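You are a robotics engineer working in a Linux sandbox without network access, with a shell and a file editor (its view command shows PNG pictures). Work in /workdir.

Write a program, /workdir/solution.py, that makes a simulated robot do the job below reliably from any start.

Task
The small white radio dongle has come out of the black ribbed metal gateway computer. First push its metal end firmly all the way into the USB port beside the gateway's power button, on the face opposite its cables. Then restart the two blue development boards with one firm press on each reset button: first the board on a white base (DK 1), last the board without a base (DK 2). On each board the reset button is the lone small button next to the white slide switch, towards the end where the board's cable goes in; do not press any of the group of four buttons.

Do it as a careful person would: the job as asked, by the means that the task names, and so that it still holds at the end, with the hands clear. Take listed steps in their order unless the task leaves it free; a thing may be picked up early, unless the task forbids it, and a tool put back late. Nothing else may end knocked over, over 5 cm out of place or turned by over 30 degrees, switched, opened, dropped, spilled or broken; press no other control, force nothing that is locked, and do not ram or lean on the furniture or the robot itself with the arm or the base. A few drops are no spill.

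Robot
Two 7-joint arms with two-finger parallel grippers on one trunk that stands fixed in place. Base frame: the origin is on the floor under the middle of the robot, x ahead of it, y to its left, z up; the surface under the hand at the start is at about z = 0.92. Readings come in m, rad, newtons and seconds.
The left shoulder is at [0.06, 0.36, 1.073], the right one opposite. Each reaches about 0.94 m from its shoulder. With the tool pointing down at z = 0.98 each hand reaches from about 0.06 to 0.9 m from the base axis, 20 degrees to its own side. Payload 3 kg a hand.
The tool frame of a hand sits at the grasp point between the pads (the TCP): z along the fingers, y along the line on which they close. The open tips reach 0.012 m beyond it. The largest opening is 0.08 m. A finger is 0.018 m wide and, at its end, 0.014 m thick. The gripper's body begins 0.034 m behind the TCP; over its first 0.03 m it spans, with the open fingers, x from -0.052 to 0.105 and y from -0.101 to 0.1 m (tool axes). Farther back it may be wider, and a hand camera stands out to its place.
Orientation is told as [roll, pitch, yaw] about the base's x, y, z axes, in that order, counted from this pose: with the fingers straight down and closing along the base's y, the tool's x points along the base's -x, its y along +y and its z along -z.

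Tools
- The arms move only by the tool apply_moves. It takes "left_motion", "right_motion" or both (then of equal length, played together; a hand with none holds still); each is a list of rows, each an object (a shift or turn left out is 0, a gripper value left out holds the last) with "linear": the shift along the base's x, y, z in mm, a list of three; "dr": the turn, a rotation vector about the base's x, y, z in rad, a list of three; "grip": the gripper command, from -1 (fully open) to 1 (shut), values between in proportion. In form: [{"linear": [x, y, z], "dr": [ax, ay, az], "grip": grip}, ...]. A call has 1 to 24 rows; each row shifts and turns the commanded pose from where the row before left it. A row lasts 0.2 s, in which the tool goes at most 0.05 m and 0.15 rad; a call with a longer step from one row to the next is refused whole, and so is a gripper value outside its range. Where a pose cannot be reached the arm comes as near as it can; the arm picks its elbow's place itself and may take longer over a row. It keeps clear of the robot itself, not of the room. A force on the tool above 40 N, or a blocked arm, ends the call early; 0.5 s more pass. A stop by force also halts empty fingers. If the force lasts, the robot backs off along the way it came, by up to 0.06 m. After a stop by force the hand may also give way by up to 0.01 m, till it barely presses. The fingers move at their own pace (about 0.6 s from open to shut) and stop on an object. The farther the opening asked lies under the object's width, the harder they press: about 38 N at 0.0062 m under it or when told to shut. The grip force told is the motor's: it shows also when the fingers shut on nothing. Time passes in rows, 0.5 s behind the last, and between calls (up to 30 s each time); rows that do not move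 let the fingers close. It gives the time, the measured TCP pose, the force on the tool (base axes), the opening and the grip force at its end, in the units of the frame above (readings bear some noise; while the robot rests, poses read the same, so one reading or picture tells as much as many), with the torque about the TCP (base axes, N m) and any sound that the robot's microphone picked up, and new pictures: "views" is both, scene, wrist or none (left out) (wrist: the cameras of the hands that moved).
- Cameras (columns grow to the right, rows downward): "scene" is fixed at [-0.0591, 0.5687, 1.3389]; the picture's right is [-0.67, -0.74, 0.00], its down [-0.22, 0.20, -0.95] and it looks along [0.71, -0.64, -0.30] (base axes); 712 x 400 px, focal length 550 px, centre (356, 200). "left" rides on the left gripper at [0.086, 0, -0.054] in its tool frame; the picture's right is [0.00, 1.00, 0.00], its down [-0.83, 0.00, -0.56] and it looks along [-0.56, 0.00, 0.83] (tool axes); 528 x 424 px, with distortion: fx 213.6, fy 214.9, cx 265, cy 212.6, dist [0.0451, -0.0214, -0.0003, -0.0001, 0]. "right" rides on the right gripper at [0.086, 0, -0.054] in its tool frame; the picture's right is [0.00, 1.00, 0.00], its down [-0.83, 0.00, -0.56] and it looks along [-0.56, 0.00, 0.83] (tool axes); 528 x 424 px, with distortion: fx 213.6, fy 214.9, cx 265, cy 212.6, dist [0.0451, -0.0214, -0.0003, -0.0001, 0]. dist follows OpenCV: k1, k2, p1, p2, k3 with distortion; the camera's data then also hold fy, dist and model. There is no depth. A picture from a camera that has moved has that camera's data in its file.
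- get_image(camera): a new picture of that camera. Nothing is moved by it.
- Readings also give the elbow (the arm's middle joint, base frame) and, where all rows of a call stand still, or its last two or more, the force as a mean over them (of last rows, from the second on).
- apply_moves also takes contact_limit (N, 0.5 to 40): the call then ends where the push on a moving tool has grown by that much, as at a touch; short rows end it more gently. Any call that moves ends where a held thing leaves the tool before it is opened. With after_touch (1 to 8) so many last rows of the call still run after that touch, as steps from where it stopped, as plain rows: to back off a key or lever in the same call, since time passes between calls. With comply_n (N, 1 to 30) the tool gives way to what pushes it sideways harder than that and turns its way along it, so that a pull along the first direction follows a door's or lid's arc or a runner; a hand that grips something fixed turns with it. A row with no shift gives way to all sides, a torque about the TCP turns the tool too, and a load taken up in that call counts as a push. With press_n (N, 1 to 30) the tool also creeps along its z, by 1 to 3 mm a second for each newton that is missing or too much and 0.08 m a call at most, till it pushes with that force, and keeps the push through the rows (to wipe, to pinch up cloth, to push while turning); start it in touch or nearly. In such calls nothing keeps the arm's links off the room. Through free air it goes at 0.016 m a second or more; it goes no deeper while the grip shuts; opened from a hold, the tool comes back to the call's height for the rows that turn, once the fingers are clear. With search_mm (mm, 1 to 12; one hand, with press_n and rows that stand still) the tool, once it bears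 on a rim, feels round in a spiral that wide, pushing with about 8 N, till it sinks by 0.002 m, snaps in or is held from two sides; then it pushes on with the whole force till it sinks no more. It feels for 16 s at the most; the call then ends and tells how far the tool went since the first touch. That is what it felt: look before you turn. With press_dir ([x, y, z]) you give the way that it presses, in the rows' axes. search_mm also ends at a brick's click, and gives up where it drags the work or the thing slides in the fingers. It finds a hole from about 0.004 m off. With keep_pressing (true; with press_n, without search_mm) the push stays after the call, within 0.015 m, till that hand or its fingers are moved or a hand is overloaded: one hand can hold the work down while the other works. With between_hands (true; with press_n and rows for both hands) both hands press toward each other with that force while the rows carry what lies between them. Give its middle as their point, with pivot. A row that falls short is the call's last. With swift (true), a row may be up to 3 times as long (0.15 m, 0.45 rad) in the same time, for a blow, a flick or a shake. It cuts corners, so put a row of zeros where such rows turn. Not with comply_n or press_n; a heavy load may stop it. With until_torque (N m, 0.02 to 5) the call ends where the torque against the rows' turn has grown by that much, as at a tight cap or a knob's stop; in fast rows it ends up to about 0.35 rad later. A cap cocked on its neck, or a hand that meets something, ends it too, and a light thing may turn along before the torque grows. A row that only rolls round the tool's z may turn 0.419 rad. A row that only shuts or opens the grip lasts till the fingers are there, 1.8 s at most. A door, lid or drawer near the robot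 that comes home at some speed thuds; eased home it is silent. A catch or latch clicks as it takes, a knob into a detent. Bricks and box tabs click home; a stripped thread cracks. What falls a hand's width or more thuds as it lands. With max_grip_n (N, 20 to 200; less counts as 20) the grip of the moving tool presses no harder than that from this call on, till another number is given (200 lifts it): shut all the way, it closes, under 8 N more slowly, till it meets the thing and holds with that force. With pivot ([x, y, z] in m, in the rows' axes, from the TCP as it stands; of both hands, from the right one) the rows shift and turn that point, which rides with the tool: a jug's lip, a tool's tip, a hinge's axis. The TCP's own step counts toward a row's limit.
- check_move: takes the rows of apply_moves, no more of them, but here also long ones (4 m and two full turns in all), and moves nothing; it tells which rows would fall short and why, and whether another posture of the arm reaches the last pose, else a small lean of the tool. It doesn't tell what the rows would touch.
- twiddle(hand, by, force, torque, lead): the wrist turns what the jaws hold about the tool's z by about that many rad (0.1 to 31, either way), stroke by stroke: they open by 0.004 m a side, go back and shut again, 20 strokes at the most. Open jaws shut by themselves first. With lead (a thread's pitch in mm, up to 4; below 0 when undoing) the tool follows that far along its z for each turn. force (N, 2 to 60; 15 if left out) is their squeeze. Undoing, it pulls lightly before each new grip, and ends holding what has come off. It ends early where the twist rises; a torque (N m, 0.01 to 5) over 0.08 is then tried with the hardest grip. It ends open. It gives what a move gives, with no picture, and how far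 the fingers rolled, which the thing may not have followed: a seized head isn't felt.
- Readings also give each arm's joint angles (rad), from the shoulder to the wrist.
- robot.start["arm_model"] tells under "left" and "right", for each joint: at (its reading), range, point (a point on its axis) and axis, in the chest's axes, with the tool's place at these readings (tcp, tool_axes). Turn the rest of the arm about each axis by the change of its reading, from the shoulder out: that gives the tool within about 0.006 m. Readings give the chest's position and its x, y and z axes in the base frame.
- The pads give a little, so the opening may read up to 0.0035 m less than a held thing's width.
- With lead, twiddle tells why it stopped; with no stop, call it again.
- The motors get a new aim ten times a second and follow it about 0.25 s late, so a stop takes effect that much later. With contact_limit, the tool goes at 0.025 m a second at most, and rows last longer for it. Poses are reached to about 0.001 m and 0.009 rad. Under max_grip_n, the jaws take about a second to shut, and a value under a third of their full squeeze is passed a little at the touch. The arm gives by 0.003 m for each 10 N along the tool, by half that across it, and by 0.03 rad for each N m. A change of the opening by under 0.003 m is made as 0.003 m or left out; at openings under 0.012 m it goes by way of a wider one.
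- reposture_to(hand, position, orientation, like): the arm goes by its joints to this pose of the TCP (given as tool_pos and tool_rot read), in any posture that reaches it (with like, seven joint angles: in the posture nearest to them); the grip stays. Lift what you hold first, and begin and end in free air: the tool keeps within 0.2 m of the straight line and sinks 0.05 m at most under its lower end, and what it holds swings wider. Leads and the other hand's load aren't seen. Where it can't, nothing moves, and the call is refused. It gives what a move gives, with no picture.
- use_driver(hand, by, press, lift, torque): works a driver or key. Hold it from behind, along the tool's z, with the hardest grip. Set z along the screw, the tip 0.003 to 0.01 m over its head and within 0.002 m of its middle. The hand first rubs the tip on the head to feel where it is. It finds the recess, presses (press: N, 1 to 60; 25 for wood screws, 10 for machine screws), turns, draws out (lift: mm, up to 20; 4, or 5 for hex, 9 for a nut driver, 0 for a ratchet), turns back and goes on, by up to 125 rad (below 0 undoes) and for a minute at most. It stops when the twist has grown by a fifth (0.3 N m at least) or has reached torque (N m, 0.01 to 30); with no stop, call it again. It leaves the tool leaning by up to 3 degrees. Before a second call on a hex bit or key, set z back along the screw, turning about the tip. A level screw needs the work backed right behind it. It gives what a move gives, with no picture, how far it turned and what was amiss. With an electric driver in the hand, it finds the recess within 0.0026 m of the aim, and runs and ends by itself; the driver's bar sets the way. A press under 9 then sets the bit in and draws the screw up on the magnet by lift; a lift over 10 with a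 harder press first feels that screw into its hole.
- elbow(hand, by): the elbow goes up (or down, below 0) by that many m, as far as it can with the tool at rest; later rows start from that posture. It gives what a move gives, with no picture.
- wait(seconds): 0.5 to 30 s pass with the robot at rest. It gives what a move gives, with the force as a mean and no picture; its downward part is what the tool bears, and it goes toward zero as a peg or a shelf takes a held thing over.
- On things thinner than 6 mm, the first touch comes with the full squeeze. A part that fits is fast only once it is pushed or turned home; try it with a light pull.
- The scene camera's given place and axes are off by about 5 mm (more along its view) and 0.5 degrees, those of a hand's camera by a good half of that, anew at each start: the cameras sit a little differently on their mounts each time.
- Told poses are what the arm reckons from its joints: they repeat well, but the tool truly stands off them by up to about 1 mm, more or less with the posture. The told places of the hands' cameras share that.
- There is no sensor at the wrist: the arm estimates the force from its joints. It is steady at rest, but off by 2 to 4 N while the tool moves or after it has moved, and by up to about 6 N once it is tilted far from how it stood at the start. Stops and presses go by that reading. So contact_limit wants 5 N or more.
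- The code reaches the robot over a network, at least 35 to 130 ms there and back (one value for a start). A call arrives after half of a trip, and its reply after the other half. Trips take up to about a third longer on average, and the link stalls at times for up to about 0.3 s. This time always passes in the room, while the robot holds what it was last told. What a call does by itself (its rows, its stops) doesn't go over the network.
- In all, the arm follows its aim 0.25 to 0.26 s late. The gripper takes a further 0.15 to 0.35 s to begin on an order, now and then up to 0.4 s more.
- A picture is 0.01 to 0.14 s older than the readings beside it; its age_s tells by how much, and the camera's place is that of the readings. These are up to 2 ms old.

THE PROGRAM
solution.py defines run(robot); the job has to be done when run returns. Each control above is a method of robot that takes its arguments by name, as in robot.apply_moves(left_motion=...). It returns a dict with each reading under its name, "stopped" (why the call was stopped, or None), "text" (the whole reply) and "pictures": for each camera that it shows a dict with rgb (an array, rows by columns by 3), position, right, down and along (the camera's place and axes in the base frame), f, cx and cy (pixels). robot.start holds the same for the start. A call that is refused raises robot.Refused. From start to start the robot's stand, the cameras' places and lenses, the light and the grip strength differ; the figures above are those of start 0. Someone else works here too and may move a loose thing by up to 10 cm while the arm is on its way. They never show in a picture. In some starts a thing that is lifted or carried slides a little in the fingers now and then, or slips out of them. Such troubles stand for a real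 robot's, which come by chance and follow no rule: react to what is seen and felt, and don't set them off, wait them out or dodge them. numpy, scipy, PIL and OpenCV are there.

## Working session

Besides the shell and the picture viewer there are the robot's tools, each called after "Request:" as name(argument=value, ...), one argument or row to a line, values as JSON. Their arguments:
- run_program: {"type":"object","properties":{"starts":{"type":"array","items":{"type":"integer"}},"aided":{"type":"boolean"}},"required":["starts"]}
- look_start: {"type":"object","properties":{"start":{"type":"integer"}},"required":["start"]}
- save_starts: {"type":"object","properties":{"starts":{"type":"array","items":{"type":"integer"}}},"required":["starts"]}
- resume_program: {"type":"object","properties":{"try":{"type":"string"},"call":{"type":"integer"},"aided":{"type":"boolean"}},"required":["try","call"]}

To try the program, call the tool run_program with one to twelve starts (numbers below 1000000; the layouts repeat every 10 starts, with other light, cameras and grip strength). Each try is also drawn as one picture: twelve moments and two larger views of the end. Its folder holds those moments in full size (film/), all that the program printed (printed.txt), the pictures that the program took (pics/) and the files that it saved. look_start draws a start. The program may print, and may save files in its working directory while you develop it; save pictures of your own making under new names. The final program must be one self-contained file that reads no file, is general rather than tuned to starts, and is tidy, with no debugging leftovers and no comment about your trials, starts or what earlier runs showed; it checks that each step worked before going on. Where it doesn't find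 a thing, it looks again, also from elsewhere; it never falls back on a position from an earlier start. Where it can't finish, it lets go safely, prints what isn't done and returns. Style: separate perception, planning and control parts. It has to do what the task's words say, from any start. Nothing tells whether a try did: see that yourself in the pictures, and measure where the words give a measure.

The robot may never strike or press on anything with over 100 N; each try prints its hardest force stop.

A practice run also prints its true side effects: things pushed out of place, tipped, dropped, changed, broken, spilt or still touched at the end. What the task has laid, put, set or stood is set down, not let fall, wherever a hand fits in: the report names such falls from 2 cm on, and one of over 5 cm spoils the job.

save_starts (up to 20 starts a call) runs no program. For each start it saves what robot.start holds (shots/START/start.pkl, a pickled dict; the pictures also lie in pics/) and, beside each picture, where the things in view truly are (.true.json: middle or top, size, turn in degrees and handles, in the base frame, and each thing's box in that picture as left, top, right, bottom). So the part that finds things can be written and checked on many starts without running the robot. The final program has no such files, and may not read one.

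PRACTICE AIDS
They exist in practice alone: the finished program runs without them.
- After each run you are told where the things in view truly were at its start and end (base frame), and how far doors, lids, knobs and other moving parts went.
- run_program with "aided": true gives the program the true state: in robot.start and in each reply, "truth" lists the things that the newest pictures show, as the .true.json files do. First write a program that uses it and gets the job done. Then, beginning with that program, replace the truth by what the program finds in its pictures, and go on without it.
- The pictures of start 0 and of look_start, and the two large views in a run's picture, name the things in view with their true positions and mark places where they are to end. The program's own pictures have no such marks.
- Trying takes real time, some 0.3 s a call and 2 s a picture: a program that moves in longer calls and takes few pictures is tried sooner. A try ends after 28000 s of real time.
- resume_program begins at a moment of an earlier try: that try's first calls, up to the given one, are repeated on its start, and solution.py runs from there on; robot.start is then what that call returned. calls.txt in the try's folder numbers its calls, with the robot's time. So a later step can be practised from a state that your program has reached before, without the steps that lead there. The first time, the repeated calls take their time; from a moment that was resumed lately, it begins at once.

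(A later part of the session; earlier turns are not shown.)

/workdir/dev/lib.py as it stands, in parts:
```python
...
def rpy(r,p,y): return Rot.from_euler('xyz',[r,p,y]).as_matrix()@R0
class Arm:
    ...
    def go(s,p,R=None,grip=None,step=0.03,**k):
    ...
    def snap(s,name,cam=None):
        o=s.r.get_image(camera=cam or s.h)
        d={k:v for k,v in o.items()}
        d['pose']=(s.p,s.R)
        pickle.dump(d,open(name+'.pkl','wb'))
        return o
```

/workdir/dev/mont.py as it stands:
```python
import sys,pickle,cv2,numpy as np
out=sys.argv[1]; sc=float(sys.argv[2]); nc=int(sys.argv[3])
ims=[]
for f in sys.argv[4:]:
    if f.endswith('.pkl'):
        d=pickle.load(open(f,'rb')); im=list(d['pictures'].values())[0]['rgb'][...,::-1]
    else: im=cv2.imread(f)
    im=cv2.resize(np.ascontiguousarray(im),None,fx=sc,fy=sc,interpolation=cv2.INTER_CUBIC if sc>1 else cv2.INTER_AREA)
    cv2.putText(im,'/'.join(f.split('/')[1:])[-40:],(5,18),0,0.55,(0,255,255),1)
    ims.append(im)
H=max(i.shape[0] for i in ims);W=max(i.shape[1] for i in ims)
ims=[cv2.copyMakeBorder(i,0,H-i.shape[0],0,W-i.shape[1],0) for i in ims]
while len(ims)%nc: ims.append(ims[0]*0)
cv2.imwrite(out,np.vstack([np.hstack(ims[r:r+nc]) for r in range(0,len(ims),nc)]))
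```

View /workdir/v1.png

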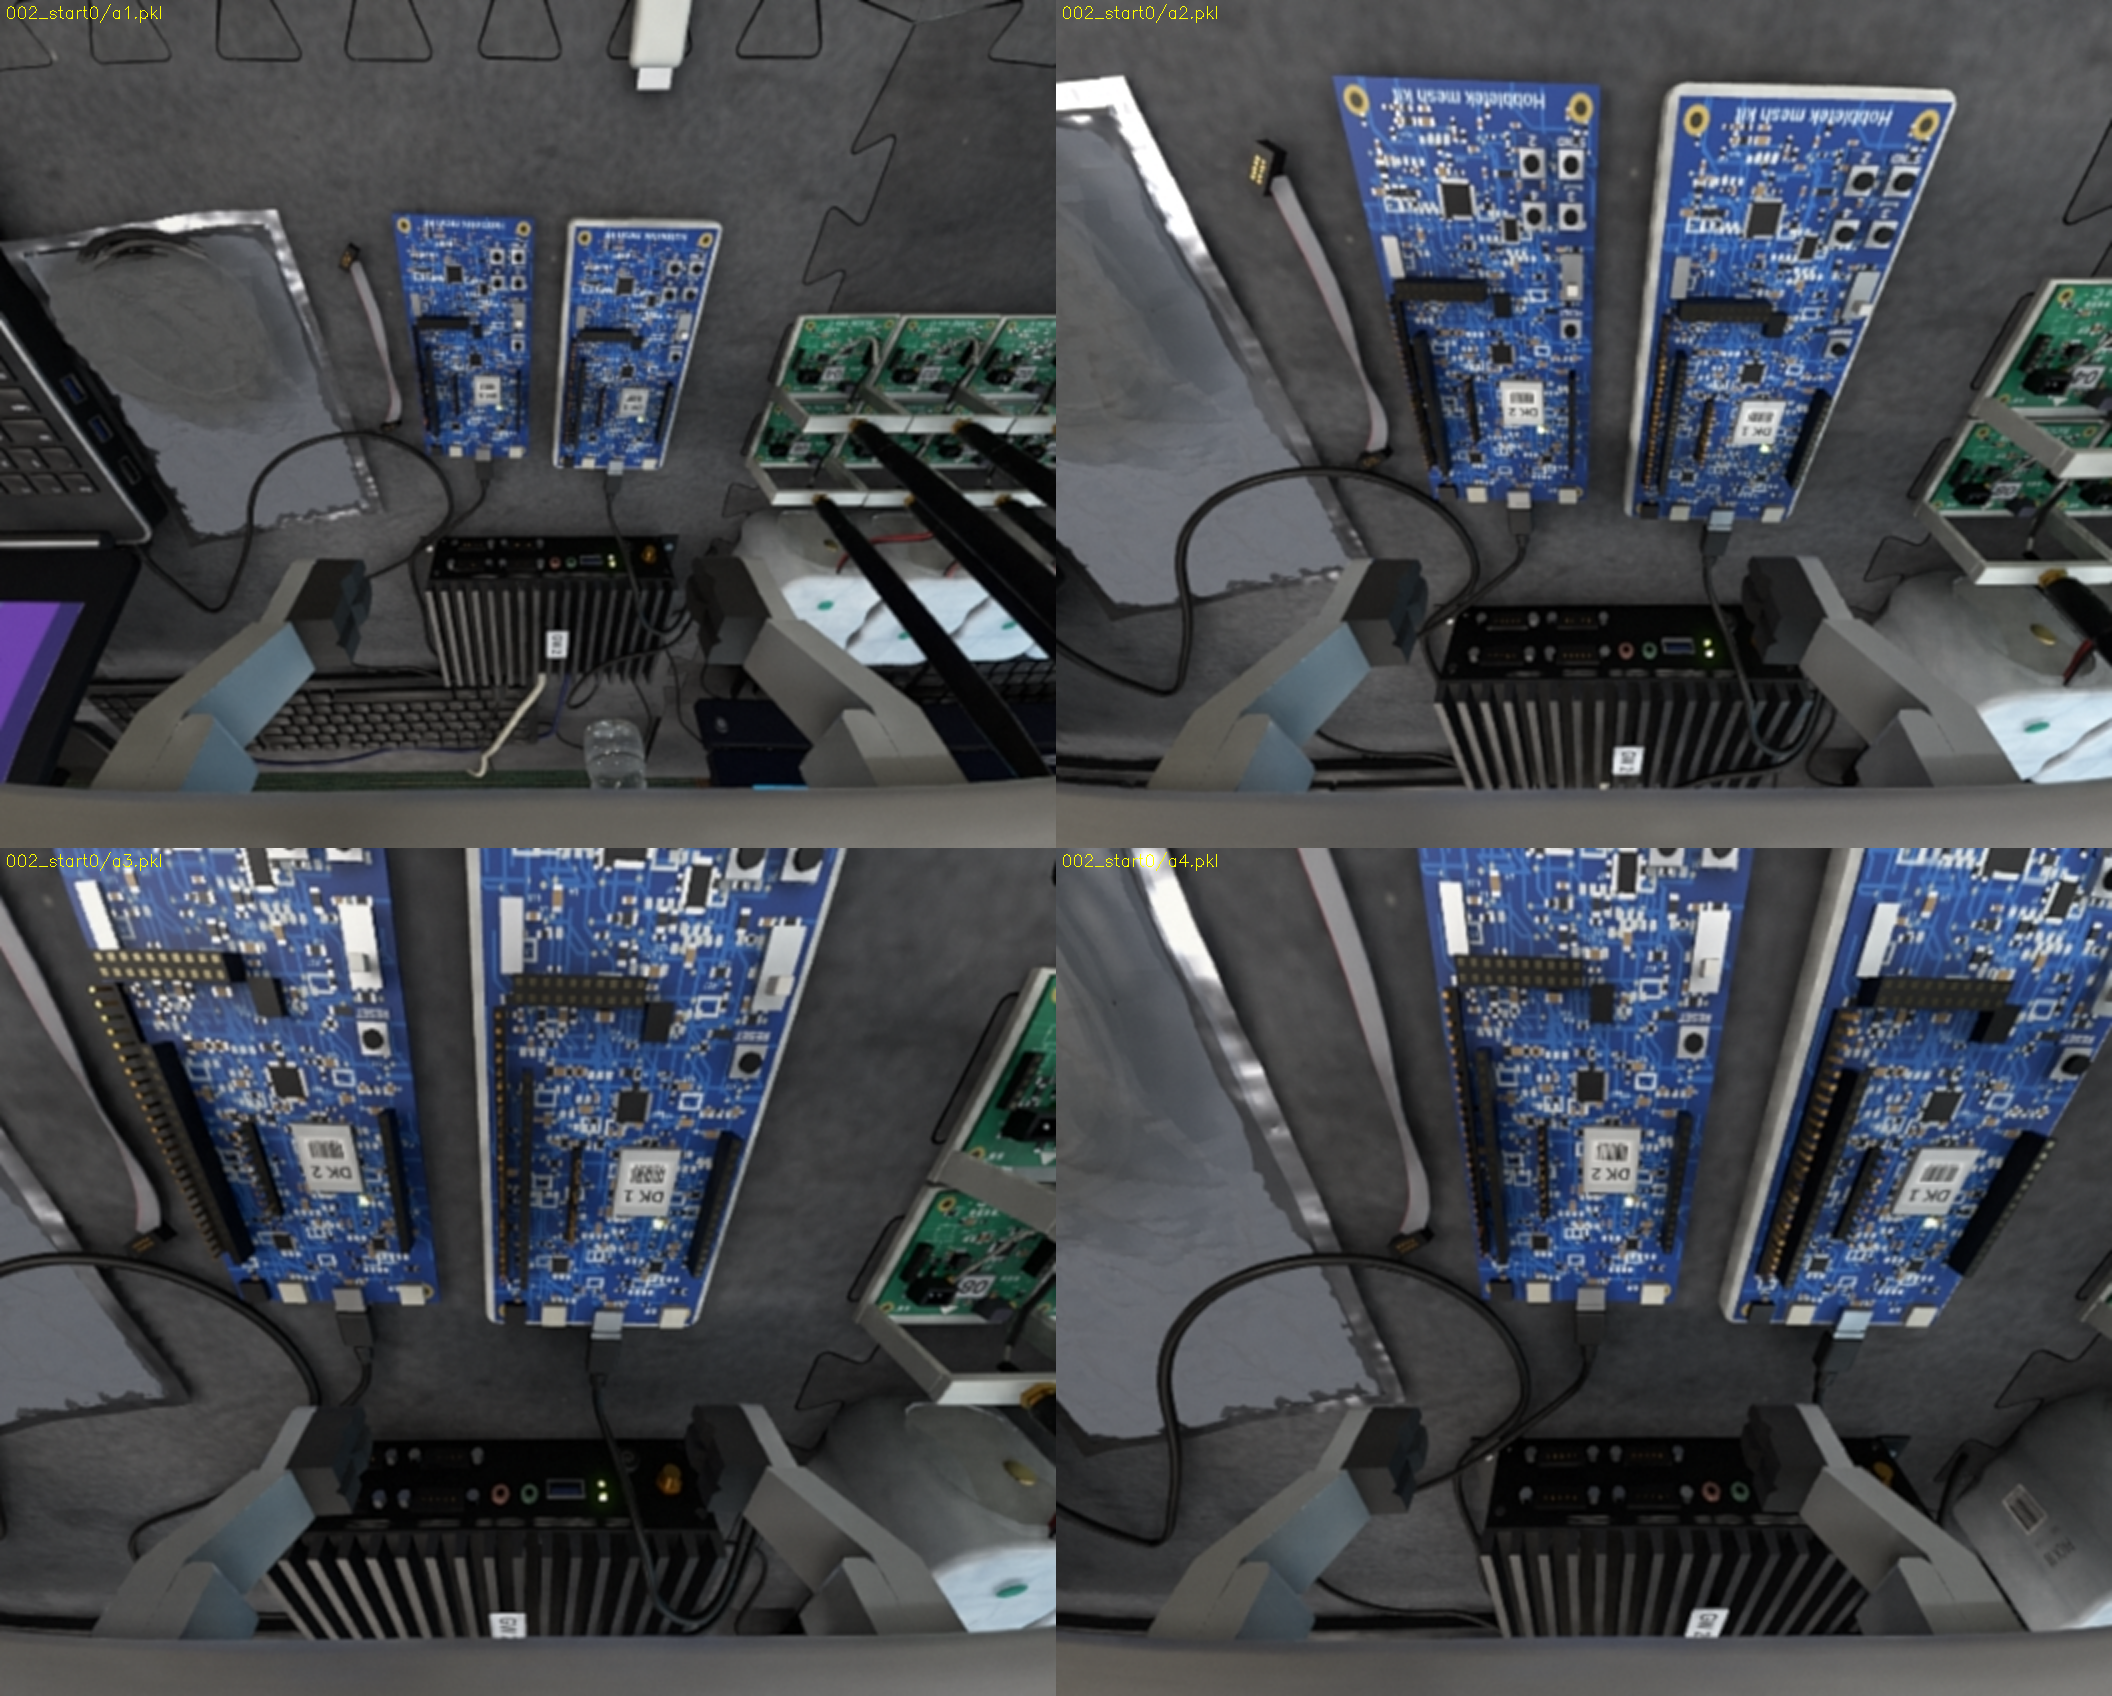

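View /workdir/v2.png

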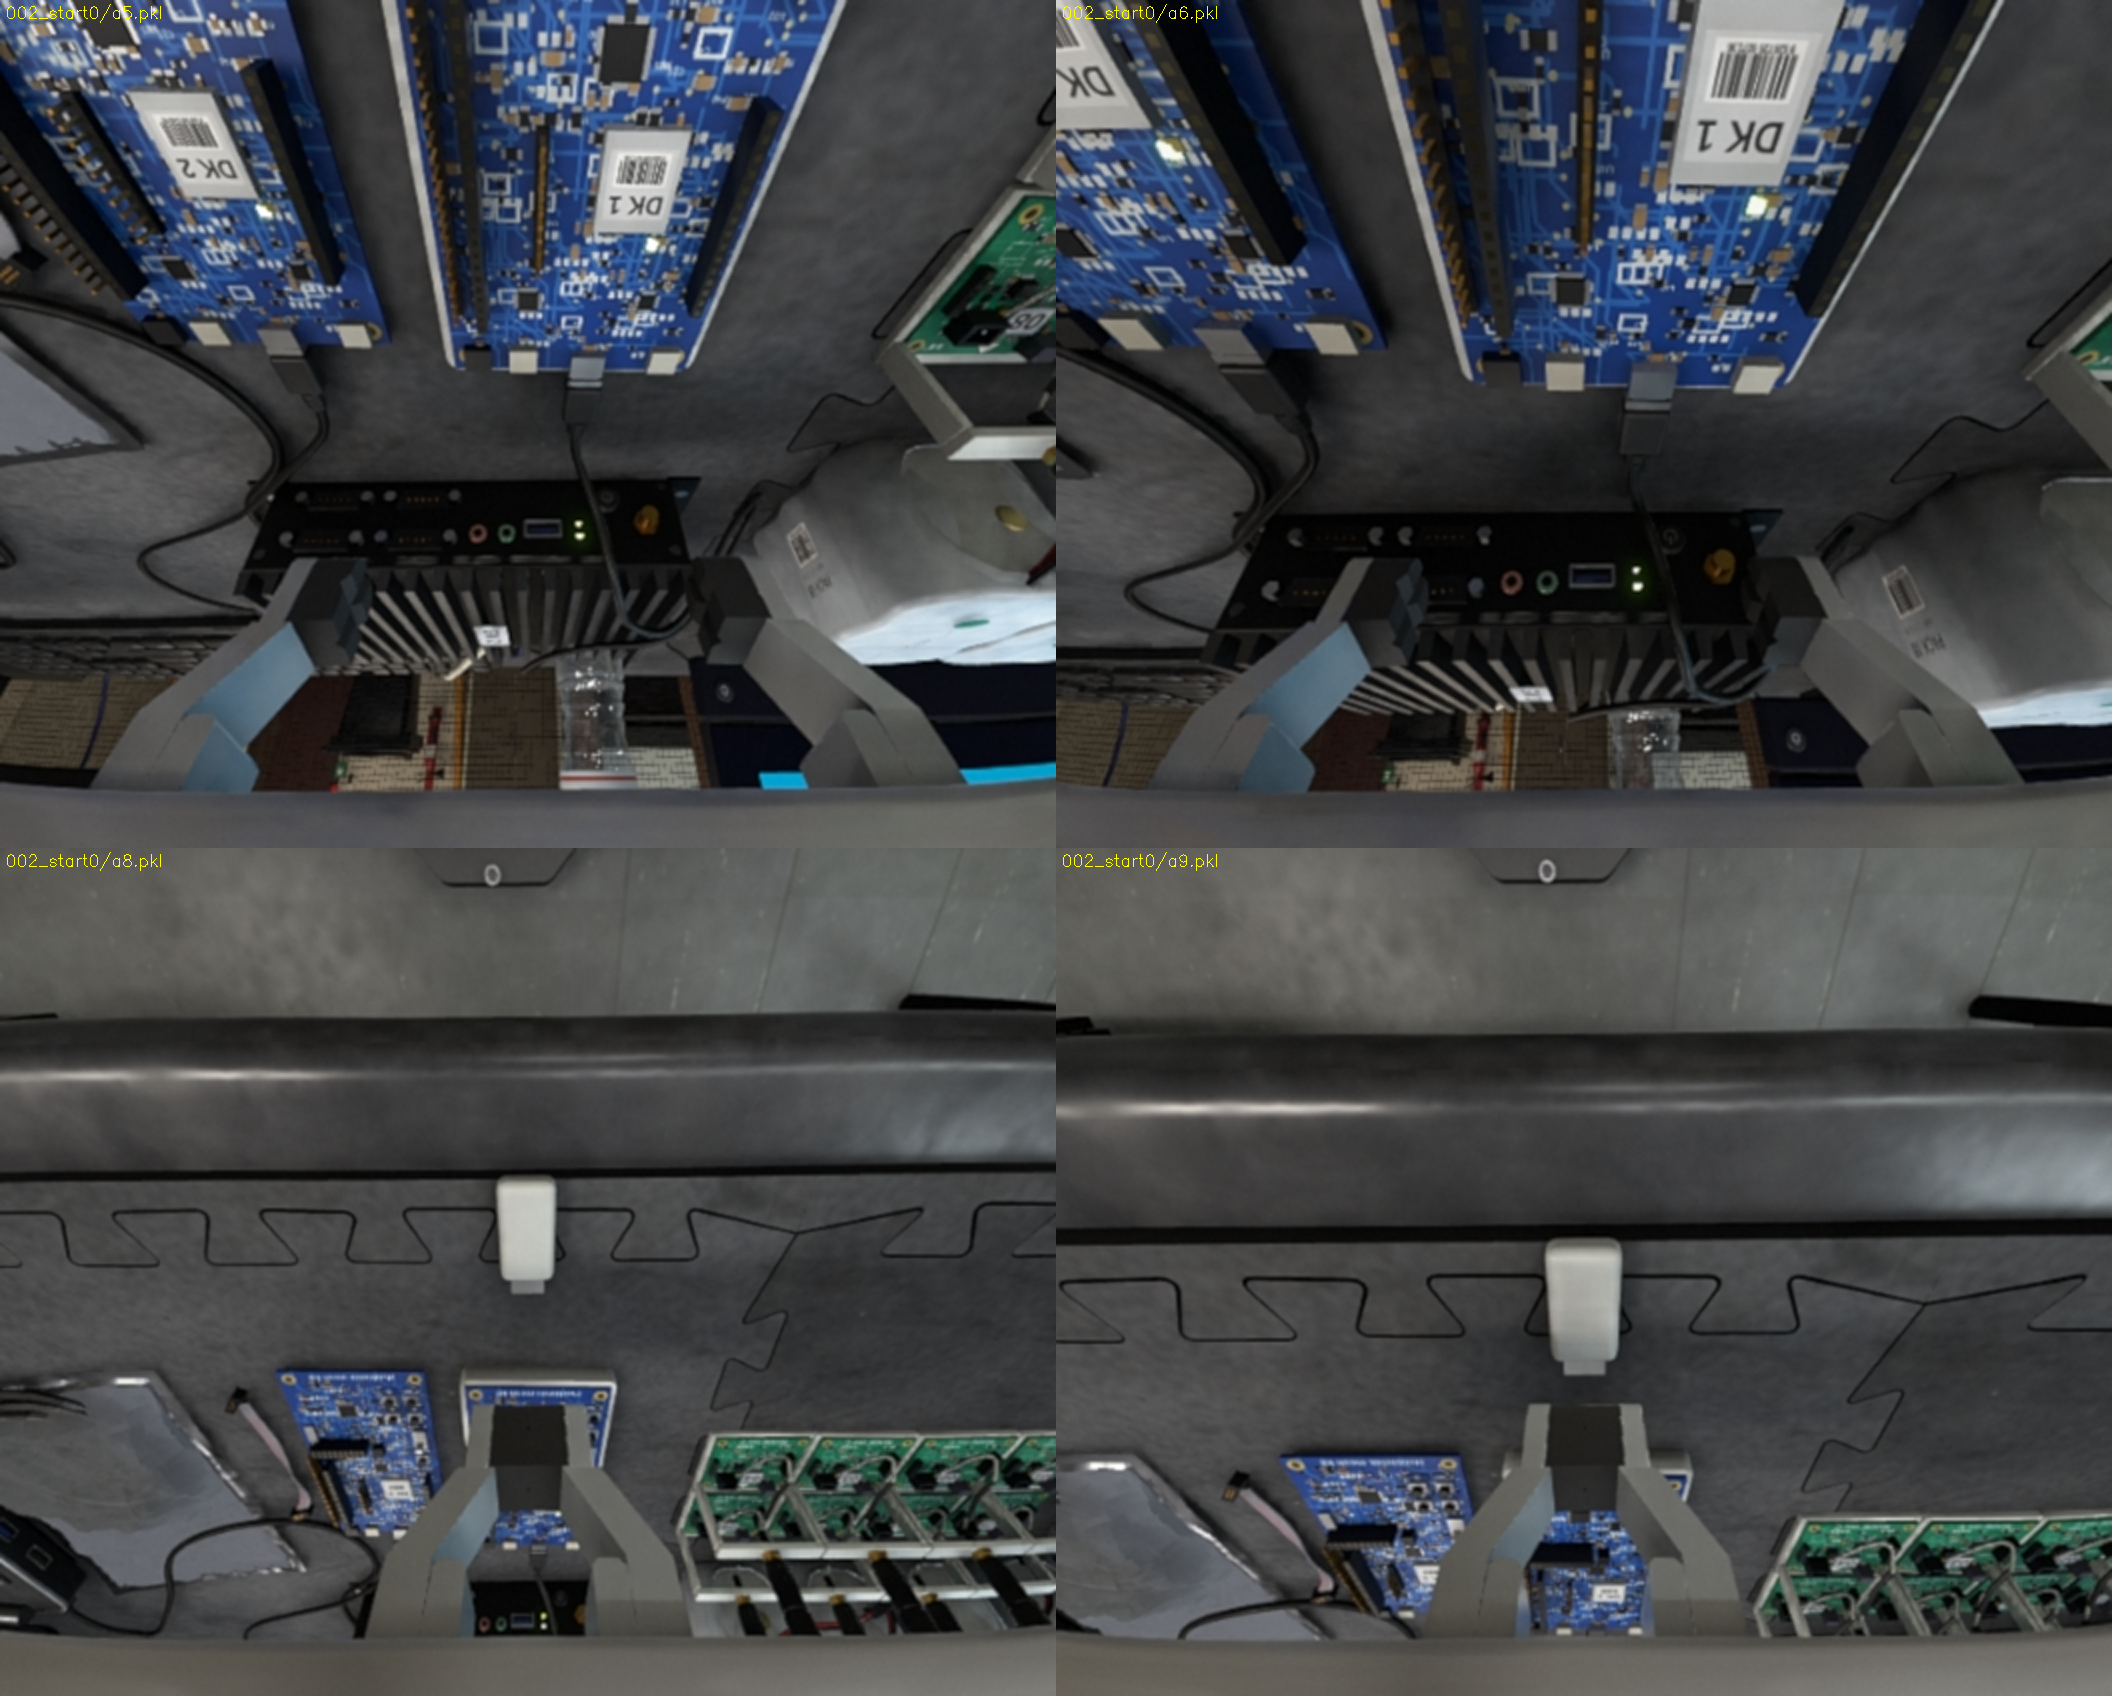

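View /workdir/runs/002_start0/film.png

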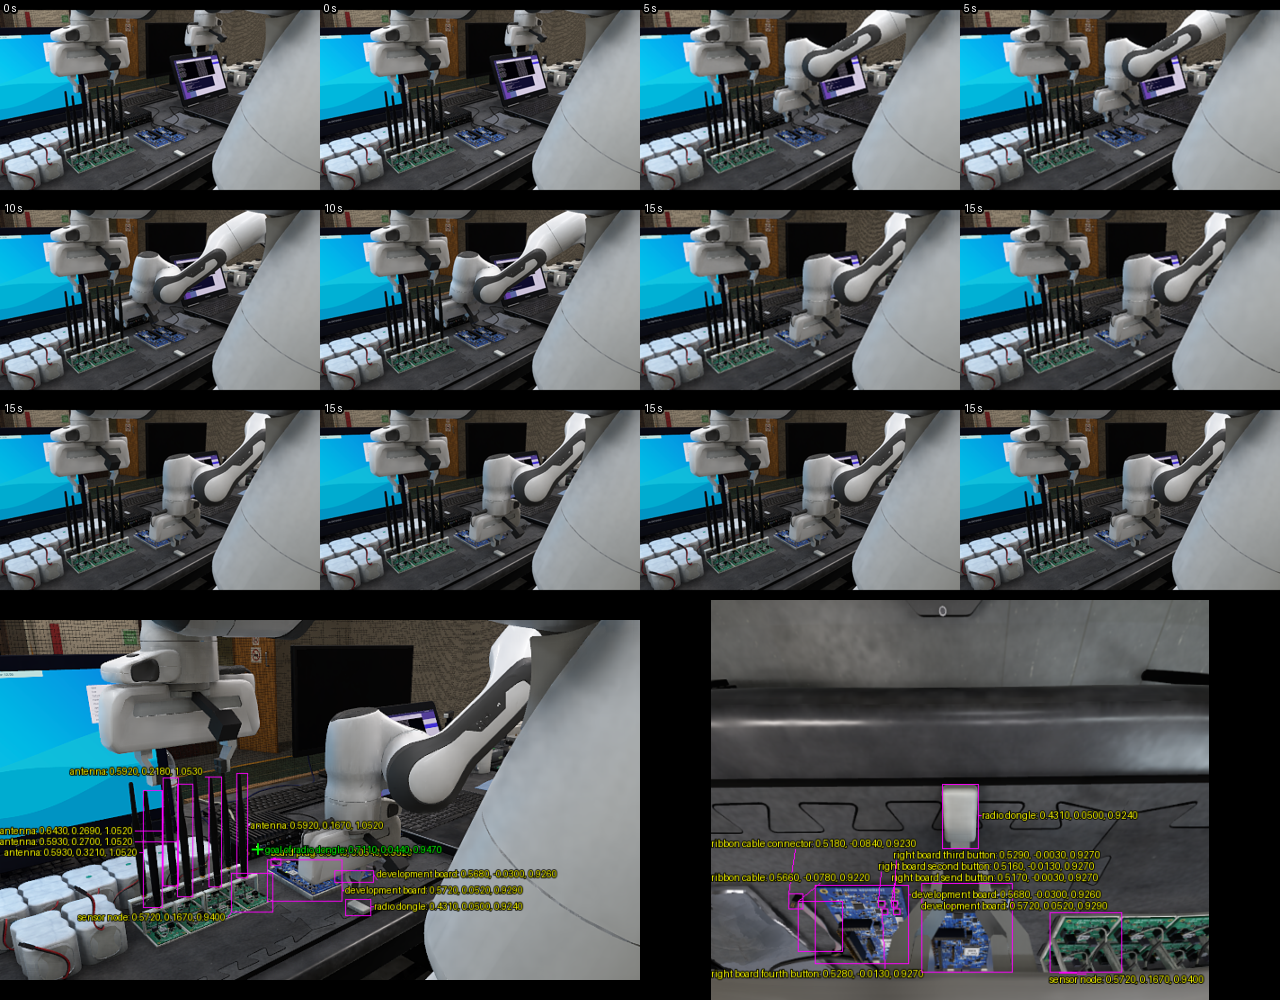

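```bash
cd /workdir; cat dev/lib.py > solution.py; cat >> solution.py <<'EOF'
def run(robot):
    a=Arm(robot,'right')
    th=[t for t in robot.start['truth']['things'] if t['name']=='radio dongle'][0] if isinstance(robot.start['truth'],dict) else [t for t in robot.start['truth'] if t['name']=='radio dongle'][0]
    o=np.array(th['centre'])-[0.431,0.05,0.924]; o[2]=0
    a.go(o+[0.52,-0.08,1.2],rpy(0,0,0))
    views=[([0.56,-0.02,1.10],(0,0,0)),([0.60,0.0,1.02],(0,0,0)),([0.56,0.03,1.0],(0,0.3,0)),([0.62,0.02,1.0],(0,-0.25,0)),
     ([0.60,0.03,1.0],(0,0,0.6)),([0.56,0.05,1.0],(0,0,1.57)),([0.56,0.06,0.97],(0,0,1.57)),([0.56,-0.0,0.97],(0,0,1.57)),([0.66,0.04,1.0],(0,0,1.2)),([0.68,0.04,0.99],(0,0,0.7)),([0.60,-0.04,1.02],(0,0,0)),([0.60,-0.04,1.0],(0,0,-0.6)),([0.60,-0.0,1.0],(0.3,0,0)),
     ([0.66,0.04,0.97],(0,0,0)),([0.68,0.04,0.96],(0,0,0)),([0.66,0.02,0.96],(0,-0.3,0)),([0.66,0.04,0.96],(0,-0.5,0)),([0.6,0.03,1.0],(0,0,0)),
     ([0.47,0.05,1.0],(0,0,0)),([0.47,0.05,0.96],(0,0,0)),([0.43,0.07,0.96],(0,0,1.57)),([0.43,0.07,0.95],(0,0.0,2.4)),([0.43,0.05,0.96],(0,0,0.7))]
    for i,(p,r) in enumerate(views):
        a.go(o+p,rpy(*r)); a.snap('b%02d'%i)
EOF
```

```text
(no output)
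```

Request:
run_program(
  starts=[0,1,2],
  aided=true,
)

```text
start 0: the program ran to its end; ended at 41 s after 47 calls; force stops 0; side effects: none; picture: runs/003_start0/film.png
truly, at the start (base frame, m): radio dongle middle [0.431, 0.05, 0.924], turned -90.0 degrees; gateway front port middle [0.712, 0.044, 0.944], turned -90.0 degrees; antenna middle [0.593, 0.27, 1.052], turned -90.0 degrees; antenna middle [0.593, 0.321, 1.052], turned -90.0 degrees; antenna middle [0.592, 0.218, 1.053], turned -90.0 degrees; antenna middle [0.643, 0.269, 1.052], turned -90.0 degrees; antenna middle [0.644, 0.321, 1.053], turned -90.0 degrees; pack 02 battery plug middle [0.572, 0.428, 1.032], turned -179.0 degrees; antenna middle [0.592, 0.167, 1.052], turned -90.0 degrees; antenna middle [0.643, 0.218, 1.052], turned -90.0 degrees; battery lead middle [0.564, 0.418, 0.997]; antenna middle [0.642, 0.166, 1.053], turned -90.0 degrees; laptop lid middle [0.736, -0.425, 1.07], turned to 113.5 degrees (shut 0.0, open 135.0); laptop escape key middle [0.636, -0.255, 0.948], slid to -0.0 (shut 0.0, open 0.002); sensor node middle [0.573, 0.27, 0.94], turned -90.0 degrees; sensor node middle [0.574, 0.321, 0.94], turned -90.0 degrees
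truly, at the end (base frame, m): radio dongle middle [0.431, 0.05, 0.924], turned -90.0 degrees; left board reset button middle [0.565, 0.078, 0.934], slid to -0.0 (shut 0.0, open 0.001); right board reset button middle [0.561, -0.004, 0.927], slid to -0.0 (shut 0.0, open 0.001); left board second button middle [0.52, 0.069, 0.934], slid to -0.0 (shut 0.0, open 0.001); left board send button middle [0.521, 0.079, 0.934], slid to -0.0 (shut 0.0, open 0.001); right board send button middle [0.517, -0.003, 0.927], slid to -0.0 (shut 0.0, open 0.001); left board fourth button middle [0.532, 0.069, 0.934], slid to -0.0 (shut 0.0, open 0.001); left board third button middle [0.533, 0.079, 0.934], slid to -0.0 (shut 0.0, open 0.001); right board second button middle [0.516, -0.013, 0.927], slid to -0.0 (shut 0.0, open 0.001); right board third button middle [0.529, -0.003, 0.927], slid to -0.0 (shut 0.0, open 0.001); right board fourth button middle [0.528, -0.013, 0.927], slid to -0.0 (shut 0.0, open 0.001); left board switch middle [0.551, 0.079, 0.936], slid to 0.005 (shut 0.0, open 0.005); right board switch middle [0.547, -0.003, 0.929], slid to 0.005 (shut 0.0, open 0.005); development board middle [0.572, 0.052, 0.929], turned -91.0 degrees; ribbon cable connector middle [0.518, -0.084, 0.923], turned -35.0 degrees; development board middle [0.568, -0.03, 0.926], turned -91.0 degrees
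truly, parts that move: laptop lid turns from 0 (shut) to 135 (open) degrees: 113.5 at the start, 113.5 to 113.5 on the way, 113.5 at the end; laptop escape key slides from 0 (shut) to 2 (open) mm: -0 at the start, -0 to -0 on the way, -0 at the end; left board reset button slides from 0 (shut) to 1 (open) mm: -0 at the start, -0 to -0 on the way, -0 at the end; right board reset button slides from 0 (shut) to 1 (open) mm: -0 at the start, -0 to -0 on the way, -0 at the end; right board switch slides from 0 (shut) to 5 (open) mm: 5 at the start, 5 to 5 on the way, 5 at the end; right board third button slides from 0 (shut) to 1 (open) mm: -0 at the start, -0 to -0 on the way, -0 at the end; right board fourth button slides from 0 (shut) to 1 (open) mm: -0 at the start, -0 to -0 on the way, -0 at the end; right board send button slides from 0 (shut) to 1 (open) mm: -0 at the start, -0 to -0 on the way, -0 at the end
.1 stop None
t 8.2 p [0.6207, 0.0205, 1.0] rot [0.002, -0.246, -0.005] F [0.5, 0.3, -0.1] T [-0.11, 0.03, -0.02] w 0.0799 0.1 stop None
t 10.3 p [0.6, 0.0297, 0.9996] rot [0.0, -0.002, 0.611] F [0.6, 0.1, -0.3] T [0.02, 0.1, 0.03] w 0.0799 0.1 stop None
t 12.5 p [0.5595, 0.0504, 0.9996] rot [0.002, -0.003, 1.567] F [1.0, -0.7, -0.9] T [0.2, -0.07, -0.01] w 0.0799 0.0 stop None
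t 13.5 p [0.5603, 0.0595, 0.9699] rot [0.002, -0.002, 1.564] F [0.5, 0.2, 0.4] T [0.0, 0.09, 0.05] w 0.0799 0.1 stop None
t 14.6 p [0.5602, 0.0001, 0.9694] rot [-0.005, 0.002, 1.572] F [-0.4, -0.8, -0.3] T [-0.03, 0.02, 0.0] w 0.0799 0.1 stop None
t 16.0 p [0.6595, 0.0399, 1.0005] rot [0.005, 0.003, 1.199] F [0.2, -0.3, 0.5] T [-0.12, 0.08, 0.07] w 0.0799 0.0 stop None
t 17.8 p [0.6797, 0.0401, 0.9897] rot [0.002, 0.0, 0.7] F [1.3, 0.6, -0.7] T [-0.07, 0.08, -0.11] w 0.0799 0.1 stop None
t 19.6 p [0.6002, -0.0407, 1.0198] rot [-0.003, -0.003, 0.004] F [0.6, 1.2, -1.3] T [-0.22, 0.11, 0.01] w 0.0799 0.0 stop None
t 21.4 p [0.6002, -0.0399, 1.0003] rot [-0.002, 0.003, -0.605] F [0.2, 0.6, 1.1] T [0.02, -0.07, 0.09] w 0.0799 0.0 stop None
t 23.3 p [0.6004, -0.0009, 1.0005] rot [0.3, -0.002, 0.003] F [-0.3, 0.3, -1.0] T [-0.11, -0.08, 0.04] w 0.0799 0.0 stop None
t 24.5 p [0.66, 0.0399, 0.97] rot [-0.002, -0.002, 0.002] F [-1.7, -1.6, 0.4] T [0.11, -0.09, -0.02] w 0.0799 0.1 stop None
t 25.4 p [0.6797, 0.041, 0.9591] rot [0.0, 0.002, 0.002] F [1.5, -0.7, -1.3] T [0.13, 0.22, 0.04] w 0.0799 0.1 stop None
t 26.7 p [0.6602, 0.0191, 0.9603] rot [0.005, -0.298, -0.009] F [-0.1, 1.6, -0.4] T [-0.09, -0.08, -0.05] w 0.0799 0.0 stop None
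t 27.7 p [0.6609, 0.0405, 0.9605] rot [0.0, -0.505, 0.0] F [-0.4, -0.5, 0.6] T [-0.07, -0.05, -0.07] w 0.0799 0.1 stop None
t 29.4 p [0.5985, 0.0302, 0.9995] rot [0.007, 0.002, 0.005] F [0.5, 0.4, -0.7] T [-0.07, -0.09, -0.04] w 0.0799 0.2 stop None
t 31.1 p [0.4699, 0.0501, 1.0003] rot [-0.005, -0.005, 0.002] F [1.1, -1.0, 0.4] T [0.17, 0.16, -0.01] w 0.0799 0.1 stop None
t 32.2 p [0.4704, 0.0497, 0.9596] rot [0.0, 0.005, -0.007] F [-0.5, 0.4, 0.6] T [-0.01, -0.14, -0.02] w 0.0799 0.2 stop None
t 35.6 p [0.4303, 0.0712, 0.9596] rot [-0.003, 0.005, 1.571] F [1.2, -0.9, -1.0] T [0.04, 0.09, 0.08] w 0.0799 0.0 stop None
t 37.7 p [0.4302, 0.0699, 0.9497] rot [0.003, -0.003, 2.4] F [2.6, 1.4, 1.8] T [-0.17, 0.29, -0.08] w 0.0799 0.1 stop None
t 41.4 p [0.4291, 0.0503, 0.9604] rot [-0.004, -0.004, 0.7] F [0.1, -0.2, 0.9] T [-0.08, 0.16, -0.12] w 0.0799 0.0 stop None

start 1: the program ran to its end; ended at 44 s after 47 calls; force stops 0; side effects: none; picture: runs/003_start1/film.png
truly, at the start (base frame, m): radio dongle middle [0.331, -0.05, 0.924], turned -90.0 degrees; gateway front port middle [0.612, -0.056, 0.944], turned -90.0 degrees; antenna middle [0.543, 0.169, 1.052], turned -90.0 degrees; antenna middle [0.543, 0.118, 1.052], turned -90.0 degrees; antenna middle [0.544, 0.221, 1.053], turned -90.0 degrees; antenna middle [0.542, 0.066, 1.053], turned -90.0 degrees; antenna middle [0.493, 0.17, 1.052], turned -90.0 degrees; antenna middle [0.492, 0.118, 1.053], turned -90.0 degrees; antenna middle [0.493, 0.221, 1.052], turned -90.0 degrees; antenna middle [0.492, 0.067, 1.052], turned -90.0 degrees; battery lead middle [0.573, 0.113, 0.964]; laptop escape key middle [0.536, -0.355, 0.948], slid to -0.0 (shut 0.0, open 0.002); battery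 lead middle [0.579, 0.16, 0.958]; laptop lid middle [0.636, -0.525, 1.07], turned to 113.5 degrees (shut 0.0, open 135.0); battery pack middle [0.634, 0.149, 0.949], turned -90.0 degrees; pack 08 battery plug middle [0.569, 0.155, 0.954], turned 172.0 degrees
truly, at the end (base frame, m): radio dongle middle [0.331, -0.05, 0.924], turned -90.0 degrees; left board reset button middle [0.465, -0.022, 0.934], slid to -0.0 (shut 0.0, open 0.001); right board reset button middle [0.461, -0.104, 0.927], slid to -0.0 (shut 0.0, open 0.001); left board second button middle [0.42, -0.031, 0.934], slid to -0.0 (shut 0.0, open 0.001); left board send button middle [0.421, -0.021, 0.934], slid to -0.0 (shut 0.0, open 0.001); right board send button middle [0.417, -0.103, 0.927], slid to -0.0 (shut 0.0, open 0.001); left board fourth button middle [0.432, -0.031, 0.934], slid to -0.0 (shut 0.0, open 0.001); left board third button middle [0.433, -0.021, 0.934], slid to -0.0 (shut 0.0, open 0.001); right board second button middle [0.416, -0.113, 0.927], slid to -0.0 (shut 0.0, open 0.001); right board third button middle [0.429, -0.103, 0.927], slid to -0.0 (shut 0.0, open 0.001); right board fourth button middle [0.428, -0.113, 0.927], slid to -0.0 (shut 0.0, open 0.001); left board switch middle [0.451, -0.021, 0.936], slid to 0.005 (shut 0.0, open 0.005); right board switch middle [0.447, -0.103, 0.929], slid to 0.005 (shut 0.0, open 0.005); development board middle [0.472, -0.048, 0.929], turned -91.0 degrees; development board middle [0.468, -0.13, 0.926], turned -91.0 degrees; sensor node middle [0.472, 0.067, 0.94], turned -90.0 degrees
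truly, parts that move: laptop escape key slides from 0 (shut) to 2 (open) mm: -0 at the start, -0 to -0 on the way, -0 at the end; laptop lid turns from 0 (shut) to 135 (open) degrees: 113.5 at the start, 113.5 to 113.5 on the way, 113.5 at the end; left board fourth button slides from 0 (shut) to 1 (open) mm: -0 at the start, -0 to -0 on the way, -0 at the end; left board switch slides from 0 (shut) to 5 (open) mm: 5 at the start, 5 to 5 on the way, 5 at the end; left board third button slides from 0 (shut) to 1 (open) mm: -0 at the start, -0 to -0 on the way, -0 at the end; left board second button slides from 0 (shut) to 1 (open) mm: -0 at the start, -0 to -0 on the way, -0 at the end; left board reset button slides from 0 (shut) to 1 (open) mm: -0 at the start, -0 to -0 on the way, -0 at the end; right board reset button slides from 0 (shut) to 1 (open) mm: -0 at the start, -0 to -0 on the way, -0 at the end
.3] T [0.18, 0.18, 0.03] w 0.08 0.1 stop None
t 8.4 p [0.5205, -0.0795, 0.9992] rot [-0.002, -0.253, 0.0] F [0.9, -0.7, -2.2] T [0.08, -0.11, 0.18] w 0.08 0.1 stop None
t 10.4 p [0.5002, -0.0702, 0.9994] rot [0.0, 0.005, 0.602] F [2.4, 0.2, 0.8] T [0.11, 0.13, -0.01] w 0.08 0.0 stop None
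t 13.0 p [0.4589, -0.0504, 1.0006] rot [-0.002, 0.002, 1.573] F [1.7, -0.8, 0.3] T [0.18, 0.09, 0.06] w 0.08 0.1 stop None
t 14.2 p [0.4608, -0.0398, 0.9697] rot [0.002, -0.007, 1.569] F [2.3, -0.7, 1.8] T [0.09, 0.18, 0.06] w 0.08 0.1 stop None
t 15.6 p [0.4597, -0.1007, 0.9698] rot [-0.003, -0.002, 1.561] F [1.7, 2.1, 0.7] T [-0.19, 0.05, -0.05] w 0.08 0.1 stop None
t 17.2 p [0.5609, -0.0596, 1.0005] rot [0.005, 0.006, 1.202] F [0.2, -1.7, 0.6] T [0.22, -0.03, -0.03] w 0.08 0.0 stop None
t 19.0 p [0.5788, -0.0602, 0.9902] rot [0.0, 0.0, 0.701] F [0.6, -0.2, 0.9] T [0.12, -0.07, 0.0] w 0.08 0.1 stop None
t 21.0 p [0.5005, -0.1392, 1.0206] rot [-0.003, -0.004, -0.002] F [1.5, 0.5, 1.1] T [0.0, 0.14, 0.01] w 0.08 0.1 stop None
t 22.9 p [0.5002, -0.1408, 0.9996] rot [0.0, 0.002, -0.595] F [1.3, 0.8, 2.4] T [-0.01, 0.26, 0.03] w 0.08 0.1 stop None
t 24.9 p [0.5003, -0.0996, 0.9997] rot [0.298, 0.0, 0.002] F [0.6, -1.2, 0.6] T [0.17, -0.04, 0.07] w 0.08 0.0 stop None
t 26.3 p [0.5602, -0.0599, 0.9706] rot [-0.002, -0.003, -0.004] F [-0.3, -0.4, 1.2] T [0.12, -0.13, 0.11] w 0.08 0.1 stop None
t 27.2 p [0.5793, -0.0599, 0.9602] rot [0.005, 0.005, 0.004] F [0.3, 2.1, 0.1] T [-0.17, 0.03, -0.04] w 0.08 0.0 stop None
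t 28.6 p [0.561, -0.08, 0.959] rot [0.004, -0.302, 0.0] F [2.4, 0.5, 0.4] T [0.07, 0.15, 0.08] w 0.08 0.1 stop None
t 29.8 p [0.5597, -0.0608, 0.9611] rot [-0.004, -0.501, -0.002] F [4.0, -3.3, -1.8] T [0.37, 0.23, 0.19] w 0.08 0.0 stop None
t 31.6 p [0.5001, -0.0688, 0.9997] rot [0.005, -0.004, 0.002] F [2.9, -1.1, -2.3] T [0.2, 0.28, 0.05] w 0.08 0.1 stop None
t 33.4 p [0.3695, -0.0502, 0.9995] rot [-0.005, 0.0, -0.002] F [0.5, 1.1, 0.1] T [-0.12, 0.0, -0.05] w 0.08 0.1 stop None
t 34.6 p [0.3704, -0.0506, 0.9609] rot [0.002, 0.007, -0.001] F [2.6, -0.6, 1.0] T [0.19, 0.06, 0.12] w 0.08 0.1 stop None
t 38.2 p [0.3296, -0.0297, 0.9592] rot [0.003, -0.003, 1.574] F [1.7, -0.2, 0.8] T [0.08, 0.1, 0.05] w 0.08 0.0 stop None
t 40.4 p [0.3302, -0.0293, 0.9497] rot [-0.003, -0.004, 2.4] F [-0.2, -0.7, 0.6] T [0.12, -0.14, -0.03] w 0.08 0.0 stop None
t 44.1 p [0.3303, -0.0499, 0.9606] rot [-0.002, 0.003, 0.698] F [0.0, -0.2, -1.6] T [-0.06, -0.09, 0.05] w 0.08 0.1 stop None

start 2: the program ran to its end; ended at 42 s after 47 calls; force stops 0; side effects: none; picture: runs/003_start2/film.png
truly, at the start (base frame, m): radio dongle middle [0.381, -0.05, 0.924], turned -90.0 degrees; antenna middle [0.543, 0.17, 1.052], turned -90.0 degrees; antenna middle [0.542, 0.118, 1.053], turned -90.0 degrees; antenna middle [0.593, 0.169, 1.052], turned -90.0 degrees; antenna middle [0.593, 0.118, 1.052], turned -90.0 degrees; antenna middle [0.543, 0.221, 1.052], turned -90.0 degrees; antenna middle [0.594, 0.221, 1.053], turned -90.0 degrees; antenna middle [0.542, 0.067, 1.052], turned -90.0 degrees; antenna middle [0.592, 0.066, 1.053], turned -90.0 degrees; battery lead middle [0.623, 0.113, 0.964]; pack 02 battery plug middle [0.522, 0.328, 1.032], turned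 -179.0 degrees; battery lead middle [0.629, 0.16, 0.958]; pack 08 battery plug middle [0.619, 0.155, 0.954], turned 172.0 degrees; battery lead middle [0.62, 0.241, 0.96]; battery lead middle [0.514, 0.318, 0.997]; sensor node middle [0.574, 0.169, 0.94], turned -90.0 degrees
truly, at the end (base frame, m): radio dongle middle [0.381, -0.05, 0.924], turned -90.0 degrees; left board reset button middle [0.515, -0.022, 0.934], slid to -0.0 (shut 0.0, open 0.001); right board reset button middle [0.511, -0.104, 0.927], slid to -0.0 (shut 0.0, open 0.001); left board second button middle [0.47, -0.031, 0.934], slid to -0.0 (shut 0.0, open 0.001); left board send button middle [0.471, -0.021, 0.934], slid to -0.0 (shut 0.0, open 0.001); right board send button middle [0.467, -0.103, 0.927], slid to -0.0 (shut 0.0, open 0.001); left board fourth button middle [0.482, -0.031, 0.934], slid to -0.0 (shut 0.0, open 0.001); left board third button middle [0.483, -0.021, 0.934], slid to -0.0 (shut 0.0, open 0.001); right board second button middle [0.466, -0.113, 0.927], slid to -0.0 (shut 0.0, open 0.001); right board third button middle [0.479, -0.103, 0.927], slid to -0.0 (shut 0.0, open 0.001); right board fourth button middle [0.478, -0.113, 0.927], slid to -0.0 (shut 0.0, open 0.001); left board switch middle [0.501, -0.021, 0.936], slid to 0.005 (shut 0.0, open 0.005); right board switch middle [0.497, -0.103, 0.929], slid to 0.005 (shut 0.0, open 0.005); development board middle [0.522, -0.048, 0.929], turned -91.0 degrees; antenna middle [0.543, 0.17, 1.052], turned -90.0 degrees; antenna middle [0.542, 0.118, 1.053], turned -90.0 degrees
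truly, parts that move: left board second button slides from 0 (shut) to 1 (open) mm: -0 at the start, -0 to -0 on the way, -0 at the end; left board send button slides from 0 (shut) to 1 (open) mm: -0 at the start, -0 to -0 on the way, -0 at the end; gateway power button slides from 0 (shut) to 2 (open) mm: -0 at the start, -0 to -0 on the way, -0 at the end; left board reset button slides from 0 (shut) to 1 (open) mm: -0 at the start, -0 to -0 on the way, -0 at the end; right board reset button slides from 0 (shut) to 1 (open) mm: -0 at the start, -0 to -0 on the way, -0 at the end; right board switch slides from 0 (shut) to 5 (open) mm: 5 at the start, 5 to 5 on the way, 5 at the end; right board third button slides from 0 (shut) to 1 (open) mm: -0 at the start, -0 to -0 on the way, -0 at the end; right board fourth button slides from 0 (shut) to 1 (open) mm: -0 at the start, -0 to -0 on the way, -0 at the end
, -0.0788, 0.9999] rot [-0.005, -0.25, -0.003] F [-0.8, -2.1, 0.6] T [0.14, -0.08, 0.03] w 0.0801 0.1 stop None
t 9.5 p [0.5501, -0.0704, 0.9995] rot [0.002, 0.003, 0.606] F [0.8, -0.5, 0.4] T [0.04, -0.01, -0.02] w 0.0801 0.0 stop None
t 12.0 p [0.5096, -0.0504, 1.0008] rot [-0.002, 0.003, 1.569] F [-0.3, -1.5, -0.2] T [0.23, -0.17, -0.1] w 0.0801 0.0 stop None
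t 13.0 p [0.5094, -0.0398, 0.9699] rot [0.002, -0.005, 1.568] F [-0.6, -0.5, 2.0] T [0.03, -0.11, -0.09] w 0.0801 0.2 stop None
t 14.3 p [0.5104, -0.0999, 0.9695] rot [-0.002, 0.002, 1.567] F [0.0, 0.5, 0.8] T [-0.11, 0.1, -0.08] w 0.0801 0.1 stop None
t 16.0 p [0.6106, -0.0596, 1.0004] rot [0.005, 0.0, 1.203] F [-0.8, -1.1, -0.4] T [0.05, -0.07, -0.15] w 0.0801 0.1 stop None
t 17.7 p [0.6295, -0.0605, 0.9897] rot [-0.002, 0.0, 0.696] F [-1.1, 0.0, 1.1] T [-0.07, -0.1, -0.01] w 0.0801 0.0 stop None
t 19.6 p [0.55, -0.1405, 1.0193] rot [0.005, -0.003, 0.003] F [0.0, 0.9, 0.8] T [-0.05, 0.04, 0.0] w 0.0801 0.0 stop None
t 21.5 p [0.5506, -0.1399, 1.0003] rot [-0.005, 0.002, -0.602] F [0.1, -1.1, 2.1] T [0.0, 0.05, -0.03] w 0.0801 0.0 stop None
t 23.4 p [0.5499, -0.0996, 1.0001] rot [0.302, -0.004, 0.007] F [-0.7, -1.8, 0.8] T [0.06, -0.09, -0.08] w 0.0801 0.0 stop None
t 24.6 p [0.61, -0.0604, 0.9704] rot [-0.009, 0.002, -0.005] F [-1.3, -1.7, 2.0] T [0.12, -0.14, -0.04] w 0.0801 0.1 stop None
t 25.5 p [0.6295, -0.0599, 0.9605] rot [0.004, 0.002, -0.005] F [-0.4, -0.7, 0.8] T [0.06, -0.05, -0.12] w 0.0801 0.0 stop None
t 26.8 p [0.6106, -0.08, 0.9596] rot [0.002, -0.3, 0.004] F [0.7, 0.1, 1.5] T [-0.05, 0.3, -0.04] w 0.0801 0.1 stop None
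t 27.8 p [0.6094, -0.0595, 0.9604] rot [-0.003, -0.501, 0.002] F [0.4, -0.6, 0.7] T [-0.12, 0.02, -0.01] w 0.0801 0.1 stop None
t 29.5 p [0.5503, -0.0703, 0.9999] rot [0.007, 0.004, 0.0] F [0.6, -1.2, -0.6] T [0.21, 0.04, -0.22] w 0.0801 0.0 stop None
t 31.1 p [0.4199, -0.0501, 0.9987] rot [-0.004, -0.002, 0.0] F [0.3, -0.6, 0.4] T [0.14, -0.1, -0.03] w 0.0801 0.0 stop None
t 32.2 p [0.4194, -0.0498, 0.9608] rot [-0.002, 0.0, 0.0] F [-1.1, 0.4, 1.4] T [0.02, -0.18, -0.1] w 0.0801 0.1 stop None
t 35.7 p [0.3805, -0.0307, 0.9587] rot [-0.002, -0.003, 1.573] F [1.7, -1.5, 1.1] T [0.13, 0.07, -0.07] w 0.0801 0.1 stop None
t 37.8 p [0.3798, -0.0297, 0.9505] rot [0.002, 0.002, 2.402] F [-0.1, -1.0, 1.0] T [0.08, -0.02, -0.07] w 0.0801 0.1 stop None
t 41.4 p [0.3802, -0.051, 0.9594] rot [0.002, -0.002, 0.695] F [0.5, 0.5, -0.1] T [-0.14, 0.14, -0.16] w 0.0801 0.0 stop None
```

```bash
cd /workdir; R=runs/003_start0; python3 dev/mont.py v1.png 1 4 $R/b*.pkl
```

```text
(no output)
```

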